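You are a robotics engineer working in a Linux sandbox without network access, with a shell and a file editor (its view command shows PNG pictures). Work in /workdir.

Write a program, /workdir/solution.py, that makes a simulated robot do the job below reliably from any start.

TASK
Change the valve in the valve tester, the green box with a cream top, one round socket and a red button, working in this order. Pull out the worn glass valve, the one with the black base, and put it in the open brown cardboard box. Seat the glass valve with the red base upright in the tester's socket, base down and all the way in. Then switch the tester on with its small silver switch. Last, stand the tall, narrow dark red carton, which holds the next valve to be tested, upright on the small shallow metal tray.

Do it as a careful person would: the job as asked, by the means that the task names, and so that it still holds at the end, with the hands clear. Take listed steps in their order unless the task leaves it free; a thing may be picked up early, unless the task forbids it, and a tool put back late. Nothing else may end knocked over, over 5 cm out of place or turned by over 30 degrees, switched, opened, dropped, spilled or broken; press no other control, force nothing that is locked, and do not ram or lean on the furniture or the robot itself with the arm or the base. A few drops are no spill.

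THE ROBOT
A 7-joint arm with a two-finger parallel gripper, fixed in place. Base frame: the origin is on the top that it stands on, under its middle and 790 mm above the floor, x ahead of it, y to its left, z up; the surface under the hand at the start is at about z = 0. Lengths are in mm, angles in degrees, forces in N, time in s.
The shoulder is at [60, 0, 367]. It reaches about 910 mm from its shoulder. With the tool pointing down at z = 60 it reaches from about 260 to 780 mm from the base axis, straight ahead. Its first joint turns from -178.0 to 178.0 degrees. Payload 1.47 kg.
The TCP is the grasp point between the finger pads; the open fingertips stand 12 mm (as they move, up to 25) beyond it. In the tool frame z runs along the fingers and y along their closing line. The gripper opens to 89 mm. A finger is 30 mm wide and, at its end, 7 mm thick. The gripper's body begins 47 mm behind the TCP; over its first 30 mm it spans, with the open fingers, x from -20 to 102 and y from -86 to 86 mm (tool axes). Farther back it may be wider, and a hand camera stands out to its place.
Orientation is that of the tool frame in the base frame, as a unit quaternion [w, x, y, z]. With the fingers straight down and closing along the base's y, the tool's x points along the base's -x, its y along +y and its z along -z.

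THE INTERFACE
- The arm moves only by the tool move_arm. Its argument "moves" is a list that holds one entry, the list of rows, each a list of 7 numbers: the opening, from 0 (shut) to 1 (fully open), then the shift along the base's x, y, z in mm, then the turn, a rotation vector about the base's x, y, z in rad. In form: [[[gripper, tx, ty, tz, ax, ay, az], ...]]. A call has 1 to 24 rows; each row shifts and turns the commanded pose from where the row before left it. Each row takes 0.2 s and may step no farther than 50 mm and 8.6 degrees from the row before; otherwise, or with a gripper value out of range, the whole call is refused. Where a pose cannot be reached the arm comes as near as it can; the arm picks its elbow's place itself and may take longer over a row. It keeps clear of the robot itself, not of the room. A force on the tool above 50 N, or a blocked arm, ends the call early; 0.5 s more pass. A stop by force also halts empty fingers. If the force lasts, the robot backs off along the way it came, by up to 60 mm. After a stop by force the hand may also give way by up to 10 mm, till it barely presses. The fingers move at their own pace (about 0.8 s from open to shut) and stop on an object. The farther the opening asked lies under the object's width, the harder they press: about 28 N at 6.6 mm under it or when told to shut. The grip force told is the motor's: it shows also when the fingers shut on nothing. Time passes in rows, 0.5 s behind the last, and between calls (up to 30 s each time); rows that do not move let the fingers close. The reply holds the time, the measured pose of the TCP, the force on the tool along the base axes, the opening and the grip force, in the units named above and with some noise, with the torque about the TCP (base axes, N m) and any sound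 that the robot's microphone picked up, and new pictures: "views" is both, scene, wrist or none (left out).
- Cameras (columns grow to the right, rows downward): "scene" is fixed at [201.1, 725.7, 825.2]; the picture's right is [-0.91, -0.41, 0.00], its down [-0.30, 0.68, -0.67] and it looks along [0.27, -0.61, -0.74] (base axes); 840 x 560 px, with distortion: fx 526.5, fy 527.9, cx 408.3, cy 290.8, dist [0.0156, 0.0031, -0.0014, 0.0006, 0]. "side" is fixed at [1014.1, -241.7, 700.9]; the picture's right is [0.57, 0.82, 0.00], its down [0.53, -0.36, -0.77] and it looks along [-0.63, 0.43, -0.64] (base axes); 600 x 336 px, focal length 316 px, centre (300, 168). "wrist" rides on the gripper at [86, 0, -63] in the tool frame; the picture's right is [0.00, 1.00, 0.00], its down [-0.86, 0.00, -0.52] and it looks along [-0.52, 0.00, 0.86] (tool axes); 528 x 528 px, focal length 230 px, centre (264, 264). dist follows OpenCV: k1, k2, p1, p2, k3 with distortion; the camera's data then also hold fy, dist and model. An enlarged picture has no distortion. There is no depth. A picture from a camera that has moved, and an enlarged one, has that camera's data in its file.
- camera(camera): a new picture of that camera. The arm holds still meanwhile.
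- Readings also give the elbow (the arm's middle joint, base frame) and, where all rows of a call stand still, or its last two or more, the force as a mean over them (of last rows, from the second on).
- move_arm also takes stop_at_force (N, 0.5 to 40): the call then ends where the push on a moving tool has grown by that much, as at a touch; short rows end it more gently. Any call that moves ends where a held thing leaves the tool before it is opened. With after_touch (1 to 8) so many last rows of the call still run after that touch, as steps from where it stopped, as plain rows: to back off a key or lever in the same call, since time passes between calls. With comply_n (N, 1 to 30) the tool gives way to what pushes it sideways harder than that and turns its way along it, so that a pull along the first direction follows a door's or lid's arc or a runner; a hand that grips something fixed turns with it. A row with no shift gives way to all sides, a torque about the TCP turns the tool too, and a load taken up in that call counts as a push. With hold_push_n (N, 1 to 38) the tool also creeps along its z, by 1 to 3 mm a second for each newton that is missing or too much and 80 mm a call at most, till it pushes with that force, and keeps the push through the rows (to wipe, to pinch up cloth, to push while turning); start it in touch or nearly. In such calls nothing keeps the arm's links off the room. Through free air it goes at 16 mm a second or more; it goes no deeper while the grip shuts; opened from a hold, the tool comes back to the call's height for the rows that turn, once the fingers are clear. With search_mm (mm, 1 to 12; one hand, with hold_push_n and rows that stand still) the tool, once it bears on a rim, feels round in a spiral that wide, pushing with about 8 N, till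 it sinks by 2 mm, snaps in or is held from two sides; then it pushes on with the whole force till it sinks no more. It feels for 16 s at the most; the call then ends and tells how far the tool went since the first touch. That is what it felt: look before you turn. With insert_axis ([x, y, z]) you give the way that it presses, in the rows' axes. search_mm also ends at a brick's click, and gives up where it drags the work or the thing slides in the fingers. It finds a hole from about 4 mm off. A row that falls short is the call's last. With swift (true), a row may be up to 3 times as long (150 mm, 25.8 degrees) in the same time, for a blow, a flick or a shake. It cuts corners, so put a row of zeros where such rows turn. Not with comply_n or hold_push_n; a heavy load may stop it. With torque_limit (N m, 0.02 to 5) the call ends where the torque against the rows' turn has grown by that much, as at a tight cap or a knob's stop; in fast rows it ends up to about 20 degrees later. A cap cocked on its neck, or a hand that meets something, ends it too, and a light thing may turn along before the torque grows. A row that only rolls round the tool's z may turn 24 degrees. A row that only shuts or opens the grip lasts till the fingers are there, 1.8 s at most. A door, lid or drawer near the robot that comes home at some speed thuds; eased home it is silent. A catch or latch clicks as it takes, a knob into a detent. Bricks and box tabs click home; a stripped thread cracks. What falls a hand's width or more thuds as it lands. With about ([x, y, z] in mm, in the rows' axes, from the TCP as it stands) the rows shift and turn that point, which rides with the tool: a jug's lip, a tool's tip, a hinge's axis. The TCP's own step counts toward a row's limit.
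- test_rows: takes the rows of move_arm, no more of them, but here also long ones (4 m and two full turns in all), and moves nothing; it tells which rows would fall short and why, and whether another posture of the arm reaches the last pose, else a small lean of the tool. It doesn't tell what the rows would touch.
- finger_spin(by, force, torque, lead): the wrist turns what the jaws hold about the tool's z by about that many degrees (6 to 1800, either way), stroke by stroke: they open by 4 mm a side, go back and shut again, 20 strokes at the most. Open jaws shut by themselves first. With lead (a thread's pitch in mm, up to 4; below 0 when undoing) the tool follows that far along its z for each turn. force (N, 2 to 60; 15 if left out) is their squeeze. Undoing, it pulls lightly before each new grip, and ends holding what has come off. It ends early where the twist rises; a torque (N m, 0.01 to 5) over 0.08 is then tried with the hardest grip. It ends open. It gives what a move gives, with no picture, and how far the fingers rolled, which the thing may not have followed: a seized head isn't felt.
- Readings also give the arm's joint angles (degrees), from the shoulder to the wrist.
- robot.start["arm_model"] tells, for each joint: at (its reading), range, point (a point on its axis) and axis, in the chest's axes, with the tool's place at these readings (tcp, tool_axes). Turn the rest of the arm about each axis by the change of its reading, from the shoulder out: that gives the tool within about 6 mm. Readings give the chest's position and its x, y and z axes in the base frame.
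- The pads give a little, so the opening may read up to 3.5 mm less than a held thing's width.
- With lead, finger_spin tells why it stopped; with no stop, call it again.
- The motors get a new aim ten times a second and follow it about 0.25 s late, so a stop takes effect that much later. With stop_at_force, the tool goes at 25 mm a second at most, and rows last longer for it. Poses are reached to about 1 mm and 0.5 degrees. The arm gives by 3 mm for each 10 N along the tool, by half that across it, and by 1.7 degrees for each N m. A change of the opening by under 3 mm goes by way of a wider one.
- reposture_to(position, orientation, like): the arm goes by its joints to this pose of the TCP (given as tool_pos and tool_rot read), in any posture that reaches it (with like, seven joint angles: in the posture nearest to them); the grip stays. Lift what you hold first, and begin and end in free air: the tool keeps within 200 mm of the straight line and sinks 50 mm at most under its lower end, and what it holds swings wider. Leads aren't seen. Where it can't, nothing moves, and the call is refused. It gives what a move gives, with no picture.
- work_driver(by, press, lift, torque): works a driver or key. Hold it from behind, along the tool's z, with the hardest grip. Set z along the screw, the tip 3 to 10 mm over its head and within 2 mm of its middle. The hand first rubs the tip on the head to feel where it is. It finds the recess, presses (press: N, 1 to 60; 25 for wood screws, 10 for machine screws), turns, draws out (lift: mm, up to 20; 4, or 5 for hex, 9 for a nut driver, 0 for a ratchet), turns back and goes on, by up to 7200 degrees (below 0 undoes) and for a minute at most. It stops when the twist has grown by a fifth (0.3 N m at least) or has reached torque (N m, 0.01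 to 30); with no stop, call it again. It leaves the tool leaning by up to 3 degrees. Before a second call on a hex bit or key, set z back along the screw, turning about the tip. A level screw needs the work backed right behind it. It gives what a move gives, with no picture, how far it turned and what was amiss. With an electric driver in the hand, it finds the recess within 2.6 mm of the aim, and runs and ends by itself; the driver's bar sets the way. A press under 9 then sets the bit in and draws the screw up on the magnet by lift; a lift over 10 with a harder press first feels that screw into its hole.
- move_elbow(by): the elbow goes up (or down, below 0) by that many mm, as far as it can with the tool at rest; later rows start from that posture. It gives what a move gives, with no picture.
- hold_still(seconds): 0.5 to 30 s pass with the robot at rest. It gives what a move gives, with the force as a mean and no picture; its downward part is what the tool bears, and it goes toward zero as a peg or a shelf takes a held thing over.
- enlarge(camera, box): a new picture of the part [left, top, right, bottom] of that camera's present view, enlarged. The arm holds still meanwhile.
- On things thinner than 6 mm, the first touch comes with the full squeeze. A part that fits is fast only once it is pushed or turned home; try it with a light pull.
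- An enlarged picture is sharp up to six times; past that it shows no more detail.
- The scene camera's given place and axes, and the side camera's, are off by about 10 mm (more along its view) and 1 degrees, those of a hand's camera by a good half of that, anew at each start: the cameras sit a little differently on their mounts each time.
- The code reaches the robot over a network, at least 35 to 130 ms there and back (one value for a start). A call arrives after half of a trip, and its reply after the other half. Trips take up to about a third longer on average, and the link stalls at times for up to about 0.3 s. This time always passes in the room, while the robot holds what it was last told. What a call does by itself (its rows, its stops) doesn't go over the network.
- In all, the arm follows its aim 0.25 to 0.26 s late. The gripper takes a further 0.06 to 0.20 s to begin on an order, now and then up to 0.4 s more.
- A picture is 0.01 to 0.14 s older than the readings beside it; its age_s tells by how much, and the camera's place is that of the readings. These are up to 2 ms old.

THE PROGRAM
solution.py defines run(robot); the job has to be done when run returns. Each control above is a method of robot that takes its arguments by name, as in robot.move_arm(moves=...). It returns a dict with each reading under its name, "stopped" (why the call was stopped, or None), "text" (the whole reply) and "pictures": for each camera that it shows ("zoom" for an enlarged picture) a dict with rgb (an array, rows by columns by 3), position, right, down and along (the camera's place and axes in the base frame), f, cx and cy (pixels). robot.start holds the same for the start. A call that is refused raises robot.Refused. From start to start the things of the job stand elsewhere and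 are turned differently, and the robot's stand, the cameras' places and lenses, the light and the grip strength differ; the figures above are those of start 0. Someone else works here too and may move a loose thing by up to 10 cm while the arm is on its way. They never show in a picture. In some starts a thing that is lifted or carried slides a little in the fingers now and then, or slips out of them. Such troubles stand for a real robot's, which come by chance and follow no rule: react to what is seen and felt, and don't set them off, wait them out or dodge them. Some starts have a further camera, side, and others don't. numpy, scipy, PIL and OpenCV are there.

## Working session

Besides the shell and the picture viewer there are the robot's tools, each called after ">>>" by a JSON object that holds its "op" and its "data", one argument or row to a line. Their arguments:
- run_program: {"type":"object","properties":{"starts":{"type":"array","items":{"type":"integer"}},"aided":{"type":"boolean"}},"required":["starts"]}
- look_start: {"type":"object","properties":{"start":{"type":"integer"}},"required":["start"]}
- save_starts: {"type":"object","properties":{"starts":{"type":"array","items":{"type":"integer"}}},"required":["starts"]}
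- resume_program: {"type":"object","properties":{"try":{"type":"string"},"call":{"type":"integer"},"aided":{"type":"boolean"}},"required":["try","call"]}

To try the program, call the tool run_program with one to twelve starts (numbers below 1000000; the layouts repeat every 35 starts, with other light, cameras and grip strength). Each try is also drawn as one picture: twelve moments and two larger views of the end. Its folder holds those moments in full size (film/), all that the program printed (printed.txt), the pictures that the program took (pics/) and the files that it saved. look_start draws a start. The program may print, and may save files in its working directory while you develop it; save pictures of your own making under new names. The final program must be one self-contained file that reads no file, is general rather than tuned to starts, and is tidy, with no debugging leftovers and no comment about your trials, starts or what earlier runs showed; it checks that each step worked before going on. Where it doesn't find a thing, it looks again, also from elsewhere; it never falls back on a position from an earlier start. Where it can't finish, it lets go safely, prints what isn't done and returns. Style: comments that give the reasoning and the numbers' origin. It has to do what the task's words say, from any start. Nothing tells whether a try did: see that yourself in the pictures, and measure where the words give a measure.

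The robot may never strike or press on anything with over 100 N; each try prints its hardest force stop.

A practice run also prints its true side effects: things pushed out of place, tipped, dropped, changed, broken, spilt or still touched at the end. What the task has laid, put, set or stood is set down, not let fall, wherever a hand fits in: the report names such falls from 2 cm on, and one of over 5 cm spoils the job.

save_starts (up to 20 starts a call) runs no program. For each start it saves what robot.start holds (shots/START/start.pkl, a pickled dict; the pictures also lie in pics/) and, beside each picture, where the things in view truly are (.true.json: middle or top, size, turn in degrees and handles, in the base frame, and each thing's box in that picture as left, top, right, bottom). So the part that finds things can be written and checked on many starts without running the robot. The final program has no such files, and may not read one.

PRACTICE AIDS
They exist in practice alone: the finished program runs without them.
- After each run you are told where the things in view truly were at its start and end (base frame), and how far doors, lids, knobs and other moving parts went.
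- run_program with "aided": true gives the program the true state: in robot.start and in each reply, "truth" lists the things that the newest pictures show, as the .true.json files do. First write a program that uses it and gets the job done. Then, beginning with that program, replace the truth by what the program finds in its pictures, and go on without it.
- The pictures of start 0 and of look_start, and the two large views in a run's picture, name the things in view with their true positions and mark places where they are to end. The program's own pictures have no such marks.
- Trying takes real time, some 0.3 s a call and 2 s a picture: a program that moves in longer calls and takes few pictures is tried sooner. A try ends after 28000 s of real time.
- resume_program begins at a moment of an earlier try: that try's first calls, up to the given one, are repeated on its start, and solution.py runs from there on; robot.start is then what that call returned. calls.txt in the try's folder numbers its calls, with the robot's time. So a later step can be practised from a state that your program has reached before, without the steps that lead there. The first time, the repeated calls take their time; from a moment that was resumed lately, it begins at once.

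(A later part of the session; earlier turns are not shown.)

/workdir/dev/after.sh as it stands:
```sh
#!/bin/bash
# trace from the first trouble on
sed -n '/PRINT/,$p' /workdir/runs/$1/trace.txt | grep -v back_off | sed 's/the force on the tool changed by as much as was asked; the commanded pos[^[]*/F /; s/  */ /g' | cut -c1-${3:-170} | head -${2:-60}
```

>>> {"op": "run_program", "data": {
  "starts": [222,57,62],
  "aided": true
}}

```text
start 222: the program ran to its end; ended at 255 s after 153 calls; force stops 0; side effects: valve was dropped, not set down; power valve was let fall 12 cm into its place; picture: runs/036_start222/film.png
truly, at the start (base frame, mm): power valve middle [732.0, -53.0, 105.0], turned -45.0 degrees; mailing carton middle [395.0, 467.0, 50.0], turned 51.0 degrees; power valve middle [365.0, 207.0, 41.0], turned 146.0 degrees; valve tester socket top [732.0, -53.0, 63.0], turned -135.0 degrees; valve tester power switch middle [753.0, 68.0, 72.0], turned to -0.0 degrees (shut 0.0, open 50.0); boxed power valve middle [551.0, 200.0, 48.0], turned 162.0 degrees; parts tray middle [631.0, 146.0, 7.0], turned 36.0 degrees; metronome pendulum catch middle [446.0, 148.0, 202.0], turned to -0.0 degrees (shut 0.0, open 70.0); metronome pendulum middle [440.0, 154.0, 131.0], turned to 0.0 degrees (shut -28.0, open 28.0); metronome middle [471.0, 123.0, 105.0], turned -135.0 degrees; metronome winding key middle [424.0, 71.0, 40.0], turned to -0.0 degrees (shut 0.0, open 360.0); soldering iron middle [412.0, 13.0, 43.0], turned -135.0 degrees; jack plug with its wire hooked on middle [235.0, -128.0, 88.0], turned -135.0 degrees; solder wire dispenser middle [371.0, -102.0, 31.0], turned -135.0 degrees; spring vice sprung jaw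 middle [218.0, -135.0, 77.0], slid to 0.5 (shut 0.0, open 16.0)
truly, at the end (base frame, mm): power valve middle [392.0, 463.0, 47.0], turned -133.0 degrees; mailing carton middle [395.0, 467.0, 50.0], turned 51.0 degrees; power valve middle [732.0, -54.0, 105.0], turned 74.0 degrees; valve tester socket top [732.0, -53.0, 63.0], turned -135.0 degrees; valve tester power switch middle [760.0, 60.0, 72.0], turned to 50.0 degrees (shut 0.0, open 50.0); boxed power valve middle [631.0, 146.0, 50.0], turned 124.0 degrees; parts tray middle [631.0, 146.0, 7.0], turned 36.0 degrees; metronome pendulum catch middle [446.0, 148.0, 202.0], turned to -0.0 degrees (shut 0.0, open 70.0); metronome pendulum middle [440.0, 154.0, 131.0], turned to 0.0 degrees (shut -28.0, open 28.0); metronome middle [471.0, 123.0, 105.0], turned -135.0 degrees; metronome winding key middle [424.0, 71.0, 40.0], turned to -0.0 degrees (shut 0.0, open 360.0); soldering iron middle [412.0, 13.0, 43.0], turned -135.0 degrees; valve tester test button middle [714.0, 36.0, 63.0], slid to -0.0 (shut 0.0, open 2.0); radio microphone pack middle [650.0, 290.0, 28.0], turned -135.0 degrees; battery meter test button middle [724.0, 229.0, 29.0], slid to -0.0 (shut 0.0, open 2.0); radio microphone pack middle [597.0, 343.0, 28.0], turned -135.0 degrees
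truly, parts that move: valve tester power switch turns from 0 (shut) to 50 (open) degrees: -0 at the start, -0 to 50 on the way, 50 at the end; metronome pendulum catch turns from 0 (shut) to 70 (open) degrees: -0 at the start, -0 to -0 on the way, -0 at the end; metronome pendulum turns from -28 (shut) to 28 (open) degrees: 0 at the start, 0 to 0 on the way, 0 at the end; metronome winding key turns from 0 (shut) to 360 (open) degrees: -0 at the start, -0 to -0 on the way, -0 at the end; spring vice sprung jaw slides from 0 (shut) to 16 (open) mm: 0.5 at the start, 0.5 to 0.5 on the way, 0.5 at the end; soldering station power switch turns from 0 (shut) to 50 (open) degrees: -0 at the start, -0 to -0 on the way, -0 at the end; soldering station heat knob turns from 0 (shut) to 270 (open) degrees: 0 at the start, 0 to 0 on the way, 0 at the end; valve tester test button slides from 0 (shut) to 2 (open) mm: -0 at the start, -0 to -0 on the way, -0 at the end
Trying again: the valve with the black base slipped out of the fingers
All steps are done.

start 57: the program ran to its end; ended at 271 s after 164 calls; force stops 0; side effects: valve was dropped, not set down; power valve was let fall 10 cm into its place; picture: runs/036_start57/film.png
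truly, at the start (base frame, mm): power valve middle [697.0, -88.0, 105.0], turned -45.0 degrees; mailing carton middle [383.0, 472.0, 50.0], turned -138.0 degrees; power valve middle [413.0, 212.0, 41.0], turned -6.0 degrees; valve tester socket top [697.0, -88.0, 63.0], turned -135.0 degrees; valve tester power switch middle [717.0, 32.0, 72.0], turned to -0.0 degrees (shut 0.0, open 50.0); boxed power valve middle [531.0, 6.0, 48.0], turned -109.0 degrees; parts tray middle [629.0, 103.0, 7.0], turned 130.0 degrees; metronome pendulum catch middle [410.0, 113.0, 202.0], turned to -0.0 degrees (shut 0.0, open 70.0); metronome pendulum middle [405.0, 118.0, 131.0], turned to 0.0 degrees (shut -28.0, open 28.0); radio microphone pack middle [562.0, 308.0, 28.0], turned -135.0 degrees
truly, at the end (base frame, mm): power valve middle [382.0, 467.0, 47.0], turned -158.0 degrees; mailing carton middle [383.0, 472.0, 50.0], turned -138.0 degrees; power valve middle [697.0, -90.0, 105.0], turned -20.0 degrees; valve tester socket top [697.0, -88.0, 63.0], turned -135.0 degrees; valve tester power switch middle [725.0, 24.0, 72.0], turned to 50.0 degrees (shut 0.0, open 50.0); boxed power valve middle [628.0, 103.0, 50.0], turned -50.0 degrees; parts tray middle [629.0, 103.0, 7.0], turned 129.0 degrees; metronome pendulum catch middle [410.0, 113.0, 202.0], turned to -0.0 degrees (shut 0.0, open 70.0); metronome pendulum middle [405.0, 118.0, 131.0], turned to 0.0 degrees (shut -28.0, open 28.0); metronome middle [436.0, 87.0, 105.0], turned -135.0 degrees; valve tester test button middle [679.0, 0.0, 63.0], slid to -0.0 (shut 0.0, open 2.0); radio microphone pack middle [615.0, 255.0, 28.0], turned -135.0 degrees; metronome winding key middle [389.0, 35.0, 40.0], turned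 to -0.0 degrees (shut 0.0, open 360.0); battery meter test button middle [689.0, 194.0, 29.0], slid to -0.0 (shut 0.0, open 2.0); radio microphone pack middle [562.0, 308.0, 28.0], turned -135.0 degrees; soldering iron middle [377.0, -23.0, 43.0], turned -135.0 degrees
truly, parts that move: valve tester power switch turns from 0 (shut) to 50 (open) degrees: -0 at the start, -0 to 50 on the way, 50 at the end; metronome pendulum catch turns from 0 (shut) to 70 (open) degrees: -0 at the start, -0 to -0 on the way, -0 at the end; metronome pendulum turns from -28 (shut) to 28 (open) degrees: 0 at the start, 0 to 0 on the way, 0 at the end; metronome winding key turns from 0 (shut) to 360 (open) degrees: -0 at the start, -0 to -0 on the way, -0 at the end; soldering station power switch turns from 0 (shut) to 50 (open) degrees: -0 at the start, -0 to -0 on the way, -0 at the end; soldering station heat knob turns from 0 (shut) to 270 (open) degrees: 0 at the start, 0 to 0 on the way, 0 at the end; valve tester test button slides from 0 (shut) to 2 (open) mm: -0 at the start, -0 to -0 on the way, -0 at the end; battery meter test button slides from 0 (shut) to 2 (open) mm: -0 at the start, -0 to -0 on the way, -0 at the end
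Trying again: the valve with the black base slipped out of the fingers
All steps are done.

start 62: the program ran to its end; ended at 428 s after 277 calls; force stops 0; side effects: valve was dropped, not set down; power valve was let fall 14 cm into its place; picture: runs/036_start62/film.png
truly, at the start (base frame, mm): power valve middle [732.0, -53.0, 105.0], turned -45.0 degrees; mailing carton middle [408.0, 438.0, 50.0], turned 75.0 degrees; power valve middle [685.0, 190.0, 41.0], turned -126.0 degrees; valve tester socket top [732.0, -53.0, 63.0], turned -135.0 degrees; valve tester power switch middle [753.0, 68.0, 72.0], turned to -0.0 degrees (shut 0.0, open 50.0); boxed power valve middle [604.0, 196.0, 48.0], turned 144.0 degrees; parts tray middle [647.0, 104.0, 7.0], turned 26.0 degrees; metronome pendulum catch middle [446.0, 148.0, 202.0], turned to -0.0 degrees (shut 0.0, open 70.0); metronome pendulum middle [440.0, 154.0, 131.0], turned to 0.0 degrees (shut -28.0, open 28.0); metronome middle [471.0, 123.0, 105.0], turned -135.0 degrees; metronome winding key middle [424.0, 71.0, 40.0], turned to -0.0 degrees (shut 0.0, open 360.0); soldering iron middle [412.0, 13.0, 43.0], turned -135.0 degrees; jack plug with its wire hooked on middle [235.0, -128.0, 88.0], turned -135.0 degrees; spring vice sprung jaw middle [218.0, -135.0, 77.0], slid to 0.5 (shut 0.0, open 16.0); solder wire dispenser middle [371.0, -102.0, 31.0], turned -135.0 degrees
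truly, at the end (base frame, mm): power valve middle [458.0, 438.0, 21.0], turned -31.0 degrees; mailing carton middle [408.0, 438.0, 50.0], turned 75.0 degrees; power valve middle [734.0, -52.0, 105.0], turned -118.0 degrees; valve tester socket top [732.0, -53.0, 63.0], turned -135.0 degrees; valve tester power switch middle [760.0, 60.0, 72.0], turned to 50.0 degrees (shut 0.0, open 50.0); boxed power valve middle [646.0, 101.0, 50.0], turned 0.0 degrees; parts tray middle [647.0, 104.0, 7.0], turned 26.0 degrees; metronome pendulum catch middle [446.0, 148.0, 202.0], turned to -0.0 degrees (shut 0.0, open 70.0); metronome pendulum middle [440.0, 154.0, 131.0], turned to 0.0 degrees (shut -28.0, open 28.0); metronome middle [471.0, 123.0, 105.0], turned -135.0 degrees; metronome winding key middle [424.0, 71.0, 40.0], turned to -0.0 degrees (shut 0.0, open 360.0); soldering iron middle [412.0, 13.0, 43.0], turned -135.0 degrees; valve tester test button middle [714.0, 36.0, 63.0], slid to -0.0 (shut 0.0, open 2.0); radio microphone pack middle [650.0, 290.0, 28.0], turned -135.0 degrees; battery meter test button middle [724.0, 229.0, 29.0], slid to -0.0 (shut 0.0, open 2.0); radio microphone pack middle [597.0, 343.0, 28.0], turned -135.0 degrees
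truly, parts that move: valve tester power switch turns from 0 (shut) to 50 (open) degrees: -0 at the start, -0 to 50 on the way, 50 at the end; metronome pendulum catch turns from 0 (shut) to 70 (open) degrees: -0 at the start, -0 to -0 on the way, -0 at the end; metronome pendulum turns from -28 (shut) to 28 (open) degrees: 0 at the start, 0 to 0 on the way, 0 at the end; metronome winding key turns from 0 (shut) to 360 (open) degrees: -0 at the start, -0 to -0 on the way, -0 at the end; spring vice sprung jaw slides from 0 (shut) to 16 (open) mm: 0.5 at the start, 0.5 to 0.5 on the way, 0.5 at the end; soldering station power switch turns from 0 (shut) to 50 (open) degrees: -0 at the start, -0 to -0 on the way, -0 at the end; soldering station heat knob turns from 0 (shut) to 270 (open) degrees: 0 at the start, 0 to 0 on the way, 0 at the end; valve tester test button slides from 0 (shut) to 2 (open) mm: -0 at the start, -0 to -0 on the way, -0 at the end
Trying again: the valve with the black base slipped out of the fingers
All steps are done.
```

```bash
cd /workdir; cp tmp/final_031.py solution.py; for r in 036_start222 036_start57 036_start62; do echo == $r; dev/after.sh $r 40 150 | sed '/plan_take(RedValve/,$d' | grep -v '^ fit'; done
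```

```text
== 036_start222
PRINT Trying again: the valve with the black base slipped out of the fingers
[60-59 t108 c0.6] recognise(WornValve, Plan) -> WornValve[409. 429.7 6. ] y0 t0 err[ 0. -0.3 -0.5] tt0 
[60-59 t108 c0.2] plan_take(WornValve[409. 429.7 6. ] y0 t0, Box[391. 466.5 0. ] y51 t0) -> (5.70, [409. 429.7 59. -49.1 10. ]) 
[61-62 t115 c0.0] confirm(WornValve) -> [0.2 0.3 0. ] 
[60-70 t128 c0.1] take(WornValve, [409. 429.7 59. -49.1 10. ]) -> None 
[72-72 t134 c0.0] confirm(Box) -> [1.9 2.4 0. ] 
 STOP 76 stopped in row 12: the force on the tool changed by as much as was asked; the commanded po [392.0, 463.6, 58.5] [-0.3, -0.1, 0.2] 28.2
[74-77 t143 c0.0] lower([389.3 465. 59.1 94.6 10. ], Box[392.9 468.9 0. ] y51 t0) -> True [ 2.6 -1.2 -0.6] gap 21
[71-80 t148 c0.2] put(Box[391. 466.5 0. ] y51 t0) -> True 
== 036_start57
PRINT Trying again: the valve with the black base slipped out of the fingers
[59-58 t107 c0.5] recognise(WornValve, Plan) -> None 
[65-64 t117 c0.1] recognise(WornValve, Plan) -> None 
[75-74 t131 c0.6] recognise(WornValve, Plan) -> WornValve[398.3 425.4 6. ] y0 t0 err[ 0.3 0.4 -0.5] tt0 
[75-74 t131 c0.2] plan_take(WornValve[398.3 425.4 6. ] y0 t0, Box[386.8 470.9 0. ] y42 t0) -> (8.81, [398.3 425.4 59. -58.5 10. ]) 
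[76-77 t138 c0.0] confirm(WornValve) -> [-0.5 -0.7 0. ] 
[75-86 t151 c0.1] take(WornValve, [398.3 425.4 59. -58.5 10. ]) -> None 
[88-88 t157 c0.0] confirm(Box) -> [-0.3 0.5 0. ] 
 STOP 91 stopped in row 12: the force on the tool changed by as much as was asked; the commanded po [382.4, 466.8, 58.2] [-0.4, -0.4, 0.6] 27.7
[90-92 t165 c0.0] lower([382.2 467.3 58.3 85.4 10.1], Box[386.5 471.3 0. ] y42 t0) -> True [ 0.3 -0.4 -0.1] gap 20
[87-95 t171 c0.2] put(Box[386.8 470.9 0. ] y42 t0) -> True 
== 036_start62
PRINT Trying again: the valve with the black base slipped out of the fingers
[61-60 t102 c0.8] recognise(WornValve, Plan) -> WornValve[437.4 404.1 21.5] y0 t90 err[1.4 0.1 0.5] tt91 
[61-60 t102 c0.0] plan_take(WornValve[437.4 404.1 21.5] y0 t90, Box[405.2 436.7 0. ] y75 t0) -> (inf, None) 
```

```bash
cd /workdir; cat build.sh; ./build.sh; md5sum solution.py; wc solution.py; awk 'length>120' solution.py | wc -l; python3 -m pyflakes solution.py; diff -r src tmp/src_034 && echo same
```

```text
#!/bin/bash
# usage: build.sh [dev [hookfile]]
cd /workdir
cat src/a_*.py src/b_*.py src/c_*.py src/d_*.py src/e_*.py > solution.py
if [ "$1" = dev ]; then cat dev/tail.py >> solution.py; [ -n "$2" ] && cat "$2" >> solution.py; fi
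python3 -m py_compile solution.py && python3 -m pyflakes solution.py 2>/dev/null; wc -l solution.py
1688 solution.py
4facf06c5cebb9a1ea3b1aa58036a0e6  solution.py
 1688 10733 84915 solution.py
0
same
python3.13: No module named pyflakes
```

```bash
cd /workdir; cat src/a_motion.py src/b_vision.py
```

```text
"""Changes the valve in the valve tester, switches the tester on and stands the next valve's carton on the tray.

Everything is found with the hand camera. A sweep over the bench gives a relief map (stereo from the arm's own
motion) and the things of the job, which are fitted to the pictures as shapes of known size. Grips, places and ways
are chosen for the room that they leave the hand. Each thing is looked at again just before it is needed, set down
by touch and checked; whatever has moved, slid or fallen is looked for and the step is taken up again.

Lengths are in mm and angles in degrees. A pose is (x, y, z, yaw, pitch) of the TCP: the fingers always close along
a level line, yaw is the side on which the camera stands, and pitch leans the fingertips toward that side.
The hand's figures come from the robot's description. The things' sizes and tints are measures of the parts
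themselves; their places are always taken from the pictures.
"""
import cv2
import numpy as np
from scipy import ndimage
from scipy.optimize import least_squares
from scipy.sparse.csgraph import dijkstra
from scipy.spatial.transform import Rotation

UP = np.array([0.0, 0.0, 1.0])
FULL_OPENING = 89.0
# The relief map covers the bench as far as the arm reaches, in cells about as fine as stereo is sure.
CELL = 5.0
GROUND = np.stack(np.mgrid[100:1001:CELL, -400:901:CELL, 0:1], -1)[:, :, 0]


class Trouble(Exception):
    """A step went wrong in a way that a fresh look and another try may mend."""


class Missing(Exception):
    """A thing isn't found anywhere on the bench."""


# ---------------------------------------------------------------- geometry

def unit(v):
    return v / np.maximum(np.linalg.norm(v, axis=-1, keepdims=True), 1e-9)


def wrap(degrees, period=360.0):
    return (degrees + period / 2) % period - period / 2


def compass(degrees):
    return np.array([np.cos(np.radians(degrees)), np.sin(np.radians(degrees)), 0.0])


def bearing(v):
    return np.degrees(np.arctan2(v[..., 1], v[..., 0]))


def turn_z(degrees):
    return np.column_stack([compass(degrees), compass(degrees + 90), UP])


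def turn(degrees):
    """The matrix of a rotation vector."""
    return Rotation.from_rotvec(np.radians(degrees)).as_matrix()


def tool_axes(poses):
    yaw, pitch = np.radians(poses[..., 3]), np.radians(poses[..., 4])
    cy, sy, cp, sp = np.cos(yaw), np.sin(yaw), np.cos(pitch), np.sin(pitch)
    return np.stack([np.stack([cy * cp, sy, cy * sp], -1),
                     np.stack([sy * cp, -cy, sy * sp], -1),
                     np.stack([sp, 0 * sp, -cp], -1)], -2)


def shifted(pose, by):
    return pose + np.append(by, [0, 0])


def raised(pose, by):
    return shifted(pose, by * UP)


def distance(a, b):
    """Between poses; a degree moves the hand's far parts by about 2 mm."""
    return np.linalg.norm((a - b) * [1, 1, 1, 2, 2], axis=-1)


def between(corners, step, swing):
    """Poses along a chain of poses, at most `step` mm and `swing` degrees apart."""
    out = []
    for a, b in zip(corners, corners[1:]):
        d = b - a
        count = int(np.ceil(max(np.linalg.norm(d[:3]) / step, np.hypot(*d[3:]) / swing, 1e-9)))
        out += [a + d * (i + 1) / count for i in range(count)]
    return np.array(out)


# ---------------------------------------------------------------- the arm and the room it needs

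def fingertip(opening):
    """How far the fingertips stand beyond the TCP: they swing on an arc, from 12 mm when open to 25 when shut."""
    return 25.0 - 13.0 * (opening / FULL_OPENING) ** 3


def hand_spheres(opening):
    """Spheres (x, y, z, radius; tool axes) that fill the camera, the wrist, the gripper's body and the fingers."""
    half, tip = opening / 2, fingertip(opening)
    spheres = [(92, 0, -74, 24), (68, 0, -105, 16)]
    spheres += [(-42, y, z, 16) for y in (-7, 7) for z in (-91, -109)]
    spheres += [(0, 0, z, 46) for z in (-165, -205, -250)]
    for y in (-30, 0, 30):
        spheres += [(0, y, -68, 23), (0, y, -98, 31), (0, 0.6 * y, -128, 38)]
    for side in (-1, 1):
        spheres += [(x, side * (half + 4), tip - back, 4.5) for x in (-11, 0, 11) for back in (4, 18)]
        for x in (-7, 7):
            spheres += [(x, side * (half + 12), tip - 34, 10), (x, side * (half + 20), tip - 52, 14)]
        spheres.append((0, side * (0.75 * half + 36), -62, 18))
    return np.array(spheres, float)


class Linkage:
    """The arm's proportions, from its model: tells which poses it takes with the elbow up, and where its links lie."""

    def __init__(self, start):
        model = start["arm_model"]
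        point, axis = np.array(model["point"]), np.array(model["axis"])
        self.shoulder = np.array(start["chest position"]) + point[1]
        self.upper = np.linalg.norm(point[3] - point[1])
        self.fore = np.linalg.norm(point[5] - point[3])
        self.kink = np.arccos(abs(unit(point[5] - point[3]) @ axis[4]))
        # The last joint's axis passes the wrist's hinge at a distance.
        to_tcp = np.array(model["tcp"]) - point[5]
        self.hand = abs(to_tcp @ axis[6])
        self.offset = np.sqrt(to_tcp @ to_tcp - self.hand ** 2)

    def heading(self, places):
        return bearing(places - self.shoulder)

    def around(self, radius, heading, z=0.0):
        return self.shoulder * [1, 1, 0] + radius * compass(heading) + z * UP

    def solve(self, poses):
        """Which poses lie well within the joints' ranges, and for each some points along the forearm's two sides."""
        axes = tool_axes(poses)
        x, z = axes[..., 0], axes[..., 2]
        knuckle = poses[:, :3] - self.hand * z
        forearm = unit((knuckle - self.shoulder) * [1, 1, 0])
        ahead = unit(forearm - z * np.sum(forearm * z, 1, keepdims=True))
        sideways = np.cross(z, ahead)
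        # The wrist's place and the forearm's direction depend on each other; a few rounds settle both.
        for _ in range(8):
            bent, leaning = (np.sum(forearm * way, 1, keepdims=True) for way in (ahead, sideways))
            leaning -= np.clip(leaning, -0.1, 0.1)  # the elbow takes up a lean of 6 degrees by swinging a little
            across = unit((np.abs(bent) + 0.05) * ahead + np.sign(bent) * leaning * sideways)
            wrist = knuckle - self.offset * across
            span = wrist - self.shoulder
            out, reach = unit(span * [1, 1, 0]), np.linalg.norm(span, axis=1)
            cosine = (reach ** 2 + self.fore ** 2 - self.upper ** 2) / (2 * reach * self.fore)
            slope = np.arcsin(span[:, 2] / reach) - np.arccos(np.clip(cosine, -1, 1)) - self.kink
            forearm = out * np.cos(slope)[:, None] + UP * np.sin(slope)[:, None]
        hinge = np.cross(across, z)
        twist = np.degrees(np.arccos(np.clip(np.sum(hinge * np.cross(UP, out), 1), -1, 1)))
        bend = np.degrees(np.arctan2(np.sum(forearm * across, 1), np.sum(forearm * z, 1)))
        roll = np.degrees(np.arccos(np.clip(np.sum(across * x, 1), -1, 1)))
        # Near a straight wrist, a sideways lean would spin the forearm; well bent back, the wrist may twist far.
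        easy = ((reach < self.upper + self.fore - 6) & (reach > 200) & (bend > -78) & (roll < 155)
                & (twist < np.where(bend < -30, 110, 50)))
        links = [wrist + side * 42 * hinge - back * forearm for side in (-1, 1) for back in (0, 70, 140, 210)]
        return easy, np.stack(links, 1)


class Room:
    """What the arm must keep off: the known things by their shapes, and all else by the relief map."""

    AMPLE = 20.0  # mm; well over the errors of the map and of the arm together
    ROOMY = 25.0  # the same on the way, where rows cut corners by a few millimetres

    def __init__(self, linkage):
        self.linkage = linkage
        self.things = {}
        self.mishaps = []  # poses at which something went wrong
        self.random = np.random.default_rng(0)
        self.set_fixtures(np.zeros(GROUND.shape[:2]))

    def set_fixtures(self, heights):
        """Tables the distance to the relief, from the distances sideways on each level."""
        levels = np.arange(0, 340, CELL, dtype=np.float32)
        aside = [cv2.distanceTransform(np.uint8(heights < z), cv2.DIST_L2, cv2.DIST_MASK_PRECISE) for z in levels]
        squares = (np.minimum(aside, 200) * CELL) ** 2
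        self.field = np.sqrt(np.dstack([(squares + (levels[:, None, None] - z) ** 2).min(0) for z in levels]))
        self.heights = heights

    def note(self, thing):
        """Keeps a thing's true shape and takes its blurred image out of the map.

        Stereo widens everything by about 10 mm a side, so what is then left beside it under three cells wide is
        more of that image.
        """
        self.things[type(thing)] = thing
        heights = np.where(thing.covers(GROUND, 11), 0, self.heights)
        self.set_fixtures(np.where(thing.covers(GROUND, 30), ndimage.grey_opening(heights, 3), heights))

    def gap(self, points, ignore=None):
        cells = np.moveaxis((points - GROUND[0, 0]) / CELL, -1, 0)
        gap = np.minimum(points[..., 2], 3 + ndimage.map_coordinates(self.field, cells, order=1, mode="nearest"))
        for kind, thing in self.things.items():
            for centre, axes, size in thing.blocks() if kind is not ignore else ():
                out = np.abs((points - centre) @ axes) - np.asarray(size) / 2
                gap = np.minimum(gap, np.linalg.norm(np.maximum(out, 0), axis=-1) + np.minimum(out.max(-1), 0))
        return gap

    def clearance(self, poses, spheres, ignore=None):
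        """The least gap round the hand and the forearm (50 mm thick) at each pose; far below 0 if out of reach."""
        easy, links = self.linkage.solve(poses)
        result = np.full(len(poses), -1000.0)
        for some in np.split(np.flatnonzero(easy), range(500, easy.sum(), 500)) if easy.any() else ():
            centres = poses[some, None, :3] + spheres[:, :3] @ tool_axes(poses[some]).transpose(0, 2, 1)
            result[some] = np.minimum((self.gap(centres, ignore) - spheres[:, 3]).min(1),
                                      self.gap(links[some], ignore).min(1) - 50)
        return result

    def choose(self, poses, costs, spheres, rise=0.0, ignore=None):
        """(cost, pose) of the best pose that is clear up to `rise` above it. Halving an ample gap costs about 10."""
        best = (np.inf, None)
        for mishap in self.mishaps:
            # The next try there is made with the hand turned, so it neither sees nor meets just the same again.
            costs = costs + 8 * (np.abs(poses - mishap)[:, [0, 1, 3]] < 25).all(1)
        order = np.argsort(costs, kind="stable")
        for batch in np.array_split(order, len(order) // 200 + 1):
            if not len(batch) or costs[batch[0]] >= best[0]:
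                break
            gaps = np.min([self.clearance(raised(poses[batch], up), spheres, ignore)
                           for up in np.linspace(0, rise, int(rise / 30) + 1)], 0)
            total = costs[batch] + np.where(gaps > 1.5, 14 * np.log(self.AMPLE / np.clip(gaps, 1, self.AMPLE)), np.inf)
            if total.min() < best[0]:
                best = total.min(), poses[batch[total.argmin()]]
        return best

    def route(self, a, b, spheres):
        """The corners of a roomy way from a to b: straight, or up and over, or else through a roadmap.

        Low ways come first, so that whatever slips out of the fingers has least far to fall.
        """
        ends = np.maximum(self.clearance(np.array([a, b]), spheres), 4) - 2
        lifts = [[raised(end, max(0, z - end[2])) for end in (a, b)] for z in (0, 150, 175, 200, 240)]
        for lift in lifts:
            poses = between([a, *lift, b], 15, 6)
            # No way is roomier than its ends, but it has to widen away from them.
            near_ends = np.minimum(ends[0] + distance(poses, a) / 8, ends[1] + distance(poses, b) / 8)
            if (self.clearance(poses, spheres) >= np.minimum(self.ROOMY, near_ends)).all():
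                return [*lift, b]
        # Poses strewn round the straight way, each turned like one of its ends or plainly along the arm.
        count, draw = 900, self.random
        nodes = a + (b - a) * np.clip(draw.uniform(-0.3, 1.3, (count, 3)), 0, 1)[:, [0, 0, 0, 1, 2]]
        nodes[:, :2] += draw.normal(0, 1, (count, 2)) * draw.uniform(10, 130, (count, 1))
        nodes[:, 2] = draw.uniform(min(a[2], b[2]), 330, count)
        nodes[::3, 3] = self.linkage.heading(nodes[::3, :3])
        nodes[::4, 4] = 10
        nodes = np.concatenate([np.concatenate(lifts[1:]), nodes[self.clearance(nodes, spheres) > 8]])
        nodes = np.concatenate([[a], nodes, [b]])
        nearest = np.argsort(distance(nodes[:, None], nodes), 1)[:, 1:]
        # Each is linked to its 9 nearest; the two ends, which lie in tight spots, to 60.
        degrees = [60] + [9] * (len(nodes) - 2) + [60]
        pairs = {tuple(sorted((i, j))) for i, row in enumerate(nearest) for j in row[:degrees[i]]}
        nodes = self.cheapest(nodes, sorted(pairs), spheres)
        return list(self.cheapest(nodes, list(zip(*np.triu_indices(len(nodes), 1))), spheres)[1:])

    def cheapest(self, nodes, pairs, spheres):
        """The best chain from the first node to the last along these links. Narrow stretches count many times over."""
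        links = [between(nodes[list(pair)], 15, 6) for pair in pairs]
        poses = np.concatenate(links)
        gaps = self.clearance(poses, spheres)
        # The hand may leave wherever it has come to stand.
        gaps = np.where(distance(poses, nodes[0]) < 35, np.maximum(gaps, 2), gaps)
        weights = np.where(gaps > 1, (self.ROOMY / np.clip(gaps, 1, self.ROOMY)) ** 3, np.inf)
        tolls = np.full((len(nodes),) * 2, np.inf)
        for (i, j), part in zip(pairs, np.split(weights, np.cumsum([len(link) for link in links]))):
            tolls[i, j] = 10 + (distance(nodes[i], nodes[j]) + 1) * part.mean()
        _, before = dijkstra(tolls, directed=False, indices=len(nodes) - 1, return_predecessors=True)
        if before[0] < 0:
            self.mishaps.append(nodes[-1])
            raise Trouble("there is no clear way for the arm")
        chain = [0]
        while before[chain[-1]] >= 0:
            chain.append(before[chain[-1]])
        return nodes[chain]


class Arm:
    """Turns poses into the robot's relative rows. `pose` is where the tool is meant to be, `place` where it is."""

    def __init__(self, robot):
        self.robot = robot
        self.opening = FULL_OPENING
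        self.held = None  # the thing in the fingers, in the tool's axes
        self.read(robot.start)
        self.adopt_reading()

    def read(self, reply):
        self.reply = reply
        w, x, y, z = reply["tool_rot"]
        self.place = np.array(reply["tool_pos"], float)
        self.axes = Rotation.from_quat([x, y, z, w]).as_matrix()
        self.width = max(reply["width"], 0.0)

    def adopt_reading(self, near_yaw=0.0):
        x, y, z = self.axes.T
        yaw = near_yaw + wrap(bearing(y) + 90 - near_yaw)
        self.pose = np.append(self.place, [yaw, np.degrees(np.arctan2(x[2], -z[2]))])
        self.aim_axes = self.axes

    def send(self, rows, **options):
        rows = [[self.opening / FULL_OPENING] + [float(v) for v in row] for row in rows]
        self.read(self.robot.move_arm(moves=[rows], **options))
        # A row that is out of reach ends the call too, though that doesn't count as a stop.
        stopped, short = self.reply["stopped"] or "", "out of reach" in self.reply["text"]
        if stopped or short:
            self.adopt_reading(self.pose[3])
        if self.held and self.width < self.held.width / 2:
            raise Trouble(f"the {self.held.name} slipped out of the fingers")
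        if short or "blocked" in stopped:
            raise Trouble("the arm can't reach a pose on its way" if short else "the arm has met something")
        return self.reply

    def follow(self, corners, step=40.0, **options):
        """Goes through these poses in rows of at most `step` mm; tells whether it was stopped on the way."""
        poses = between([self.pose] + list(corners), step, 7.5)  # a row may turn by 8.6, and a call has 24 rows
        for first in range(0, len(poses), 24):
            rows = []
            for pose in poses[first:first + 24]:
                axes = tool_axes(pose)
                rows.append([*(pose - self.pose)[:3], *Rotation.from_matrix(axes @ self.aim_axes.T).as_rotvec()])
                self.pose, self.aim_axes = pose, axes
            if self.send(rows, **options)["stopped"]:
                return True
        return False

    def move(self, *corners, **options):
        """A move that is to touch nothing."""
        if self.follow(corners, **options):
            reason = self.reply["stopped"]
            self.rest()
            raise Trouble(reason)

    def rest(self, **options):
        return self.send([[0] * 6] * 2, **options)

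    def trim(self):
        """Takes out the few millimetres by which a long move ends off its aim, down to what the arm can hold."""
        for _ in range(3):
            error = self.pose[:3] - self.place
            twist = Rotation.from_matrix(self.aim_axes @ self.axes.T).as_rotvec()
            if np.linalg.norm(error[:2]) < 0.6 and abs(error[2]) < 1.5:
                break
            if np.linalg.norm(error) > 20 or np.linalg.norm(twist) > 0.12:
                self.adopt_reading(self.pose[3])
                raise Trouble("the arm falls short of its aim")
            self.send([[*error, *twist], [0] * 6])

    def grip(self, opening):
        self.opening = opening
        self.send([[0] * 6])

    @property
    def flipped(self):
        """Passing a straight shoulder or wrist, a link may spin half round; planned poses twist one by 110 at most."""
        return max(abs(self.reply["joint angles"][joint]) for joint in (2, 4)) > 115

    def unwind(self, pose):
        """Goes by the joints to a pose over the bench, in the plain posture (elbow up) that Linkage reckons with."""
        # With the elbow up and the last joint at its middle (a rolling row may turn by 24), the way there is short.
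        if self.flipped:
            self.read(self.robot.move_elbow(by=300))
        roll = self.reply["joint angles"][6]
        count = int(abs(roll) / 22) + 1
        rows = np.tile([0, 0, 0, *self.axes[:, 2]], (count, 1)) * np.radians(roll / count)
        self.send(-rows)
        x, y, z, w = Rotation.from_matrix(tool_axes(pose)).as_quat()
        try:
            self.read(self.robot.reposture_to(position=pose[:3].tolist(), orientation=[w, x, y, z],
                                              like=[pose[3], -25, 0, 135, 0, 45, 0]))
        except self.robot.Refused:
            self.send(rows)  # the present posture serves too, if with less room
        self.adopt_reading(pose[3])


# ---------------------------------------------------------------- pictures

class Mount:
    """Where the hand camera sits on the tool. The given place is off by a centimetre or so; `fix` corrects it."""

    def __init__(self, arm):
        given = self.first_picture = arm.reply["pictures"]["wrist"]
        self.given_place = arm.axes.T @ (np.array(given["position"]) - arm.place)
        self.given_axes = arm.axes.T @ np.column_stack([given[name] for name in ("right", "down", "along")])
        self.correct(np.zeros(6))
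        self.bench_tint = np.zeros(2)

    def correct(self, fix):
        """fix: a shift in mm and a turn in degrees, both in the camera's own axes."""
        self.fix = np.array(fix)
        self.place = self.given_place + self.given_axes @ self.fix[:3]
        self.axes = self.given_axes @ turn(self.fix[3:])


class View:
    """One picture of the hand camera, tied to the tool's pose as it was read."""

    def __init__(self, picture, arm, mount):
        self.rgb, self.focal = np.asarray(picture["rgb"]), picture["f"]
        self.centre = np.array([picture["cx"], picture["cy"]]) - 0.5
        self.tool_place, self.tool_axes, self.mount = arm.place, arm.axes, mount
        self.hidden = hand_outline(arm.width)
        self.maps = {}

    @property
    def place(self):
        return self.tool_place + self.tool_axes @ self.mount.place

    @property
    def axes(self):
        return self.tool_axes @ self.mount.axes

    def project(self, points):
        local = (points - self.place) @ self.axes
        return self.centre + self.focal * local[..., :2] / np.maximum(local[..., 2:], 1.0)

    def rays(self, pixels):
        local = (pixels - self.centre) / self.focal
        return local @ self.axes[:, :2].T + self.axes[:, 2]

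    def map(self, feature):
        """A per-pixel feature of the picture, NaN where the robot's own hand hides the scene. The last is kept."""
        if feature not in self.maps:
            values = feature(self).astype(np.float32)
            values[self.hand_mask()] = np.nan
            self.maps = {feature: values}
        return self.maps[feature]

    def hand_mask(self):
        mask = np.zeros(self.rgb.shape[:2], np.uint8)
        for corners in self.hidden:
            pixels = self.project(self.tool_place + corners @ self.tool_axes.T)
            cv2.fillConvexPoly(mask, cv2.convexHull(np.clip(pixels, -9999, 9999).astype(np.int32)), 1)
        return mask > 0

    def sample(self, feature, points):
        return sample(self.map(feature), self.project(points))


def sample(image, pixels):
    flat = pixels.reshape(-1, 2).astype(np.float32)
    padded = np.concatenate([flat, np.zeros((-len(flat) % 1024 or 1024, 2), np.float32)]).reshape(-1, 1024, 2)
    values = cv2.remap(image, padded, None, cv2.INTER_LINEAR, borderValue=(np.nan,) * 4)
    return values.reshape((-1,) + image.shape[2:])[:len(flat)].reshape(pixels.shape[:-1] + image.shape[2:])


def cuboid(low, high):
    return np.array([(x, y, z) for x in (low[0], high[0]) for y in (low[1], high[1]) for z in (low[2], high[2])], float)


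def hand_outline(opening):
    """Convex solids (tool axes) that cover the parts of the hand which its own camera sees."""
    half, tip = opening / 2, fingertip(opening)
    solids = [cuboid((-24, -70, -75), (26, 70, -43))]
    for side in (-1, 1):
        pad = cuboid((-17, side * (half + 1.5), tip + 2), (17, side * (half + 10), tip - 42))
        link = np.concatenate([cuboid((-19, side * (half + 2), tip - 24), (19, side * (half + 22), tip - 45)),
                               cuboid((-19, side * 12, -45), (19, side * (0.75 * half + 56), -50))])
        solids += [pad, link]
    return solids


def ramp(values, low, high):
    return np.clip((values - low) / (high - low), 0, 1)


def brightness(view):
    """Logarithmic, so that an edge is as strong in the arm's shadow as in the light."""
    return np.log(view.rgb.mean(2) + 8.0)


def rectangle(centre, size, z, spacing=6.0, trim=3.0):
    """Points round a level rectangle, anticlockwise from above, with the direction of the edge at each."""
    points, along = [], []
    for quarter in range(4):
        ahead, length, reach = compass(90 * quarter + 90), size[1 - quarter % 2], size[quarter % 2] / 2
        for s in np.linspace(trim - length / 2, length / 2 - trim, max(2, int(length / spacing))):
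            points.append(np.array([*centre, z]) + reach * compass(90 * quarter) + s * ahead)
            along.append(ahead)
    return np.array(points), np.array(along)


def placed(points, spot):
    """Points of a thing's own frame, for the thing standing at spot = (x, y, yaw)."""
    return points @ turn_z(spot[2]).T + [spot[0], spot[1], 0.0]


def edge_pixels(view, points, along):
    """Pixels of edge points and the picture's normals there, which point to the right of `along` (outward)."""
    pixels = view.project(points)
    ahead = unit(view.project(points + along) - pixels)
    return pixels, np.column_stack([-ahead[:, 1], ahead[:, 0]])


def find_edges(image, pixels, normals, reach, least, grain):
    """Along each normal, the nearby place where the image falls most steeply: (offset in pixels, found)."""
    count = int(2 * reach / grain) + 3
    steps = np.arange(-count, count + 1) * grain / 2
    tangents = normals[:, None, ::-1] * [1, -1]
    line = pixels[:, None] + normals[:, None] * steps[:, None]
    profile = sum(sample(image, line + aside * grain * tangents) for aside in (-1, 0, 1)) / 3
    fall = np.nan_to_num(profile[:, :-4] - profile[:, 4:], nan=-1.0)
    steps = steps[2:-2]
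    peak = np.argmax((fall * (1 - 0.3 * (steps / (reach + 1)) ** 2))[:, 1:-1], 1) + 1
    before, at, after = (fall[np.arange(len(fall)), peak + k] for k in (-1, 0, 1))
    fine = np.clip((after - before) / np.maximum(4 * at - 2 * before - 2 * after, 1e-6), -1, 1)
    return steps[peak] + fine * (steps[1] - steps[0]), (at > least) & (before > 0) & (after > 0)


def fit_edges(views, feature, outline, start, spread, reaches, least, slack):
    """Adjusts parameters till the edges that `outline(parameters, view)` draws lie on edges in the pictures.

    `spread` says how far each parameter may plausibly be from `start`; the search narrows through `reaches`
    (pixels). Returns the parameters and the share of the visible outline that lies within `slack` pixels of an
    edge. That share is taken for the worst direction, since a straight edge says nothing about a shift along it.
    """
    start, spread, steps = np.array(start, float), np.array(spread, float), np.zeros(len(start))
    for reach in reaches:
        targets, visible = [], []
        for view in views:
            pixels, normals = outline(start + steps * spread, view)
            offset, found = find_edges(view.map(feature), pixels, normals, reach, least, max(1.0, slack / 2))
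            targets.append((found, normals[found], (pixels + normals * offset[:, None])[found]))
            visible.append(normals[np.isfinite(sample(view.map(feature), pixels))])

        def misfit(change):
            gaps = [np.sum((outline(start + change * spread, view)[0][found] - goal) * normals, 1)
                    for view, (found, normals, goal) in zip(views, targets)]
            return np.concatenate(gaps + [change])

        result = least_squares(misfit, steps, loss="cauchy", f_scale=max(slack, reach / 2) / 2, max_nfev=12)
        steps = result.x
    borne_out = np.concatenate([normals for _, normals, _ in targets])[np.abs(result.fun[:-len(start)]) < slack]
    ways = np.array([compass(angle)[:2] for angle in range(0, 180, 15)]).T
    share = np.sum((borne_out @ ways) ** 2, 0) / (np.sum((np.concatenate(visible) @ ways) ** 2, 0) + 1)
    return start + steps * spread, share.min()
```

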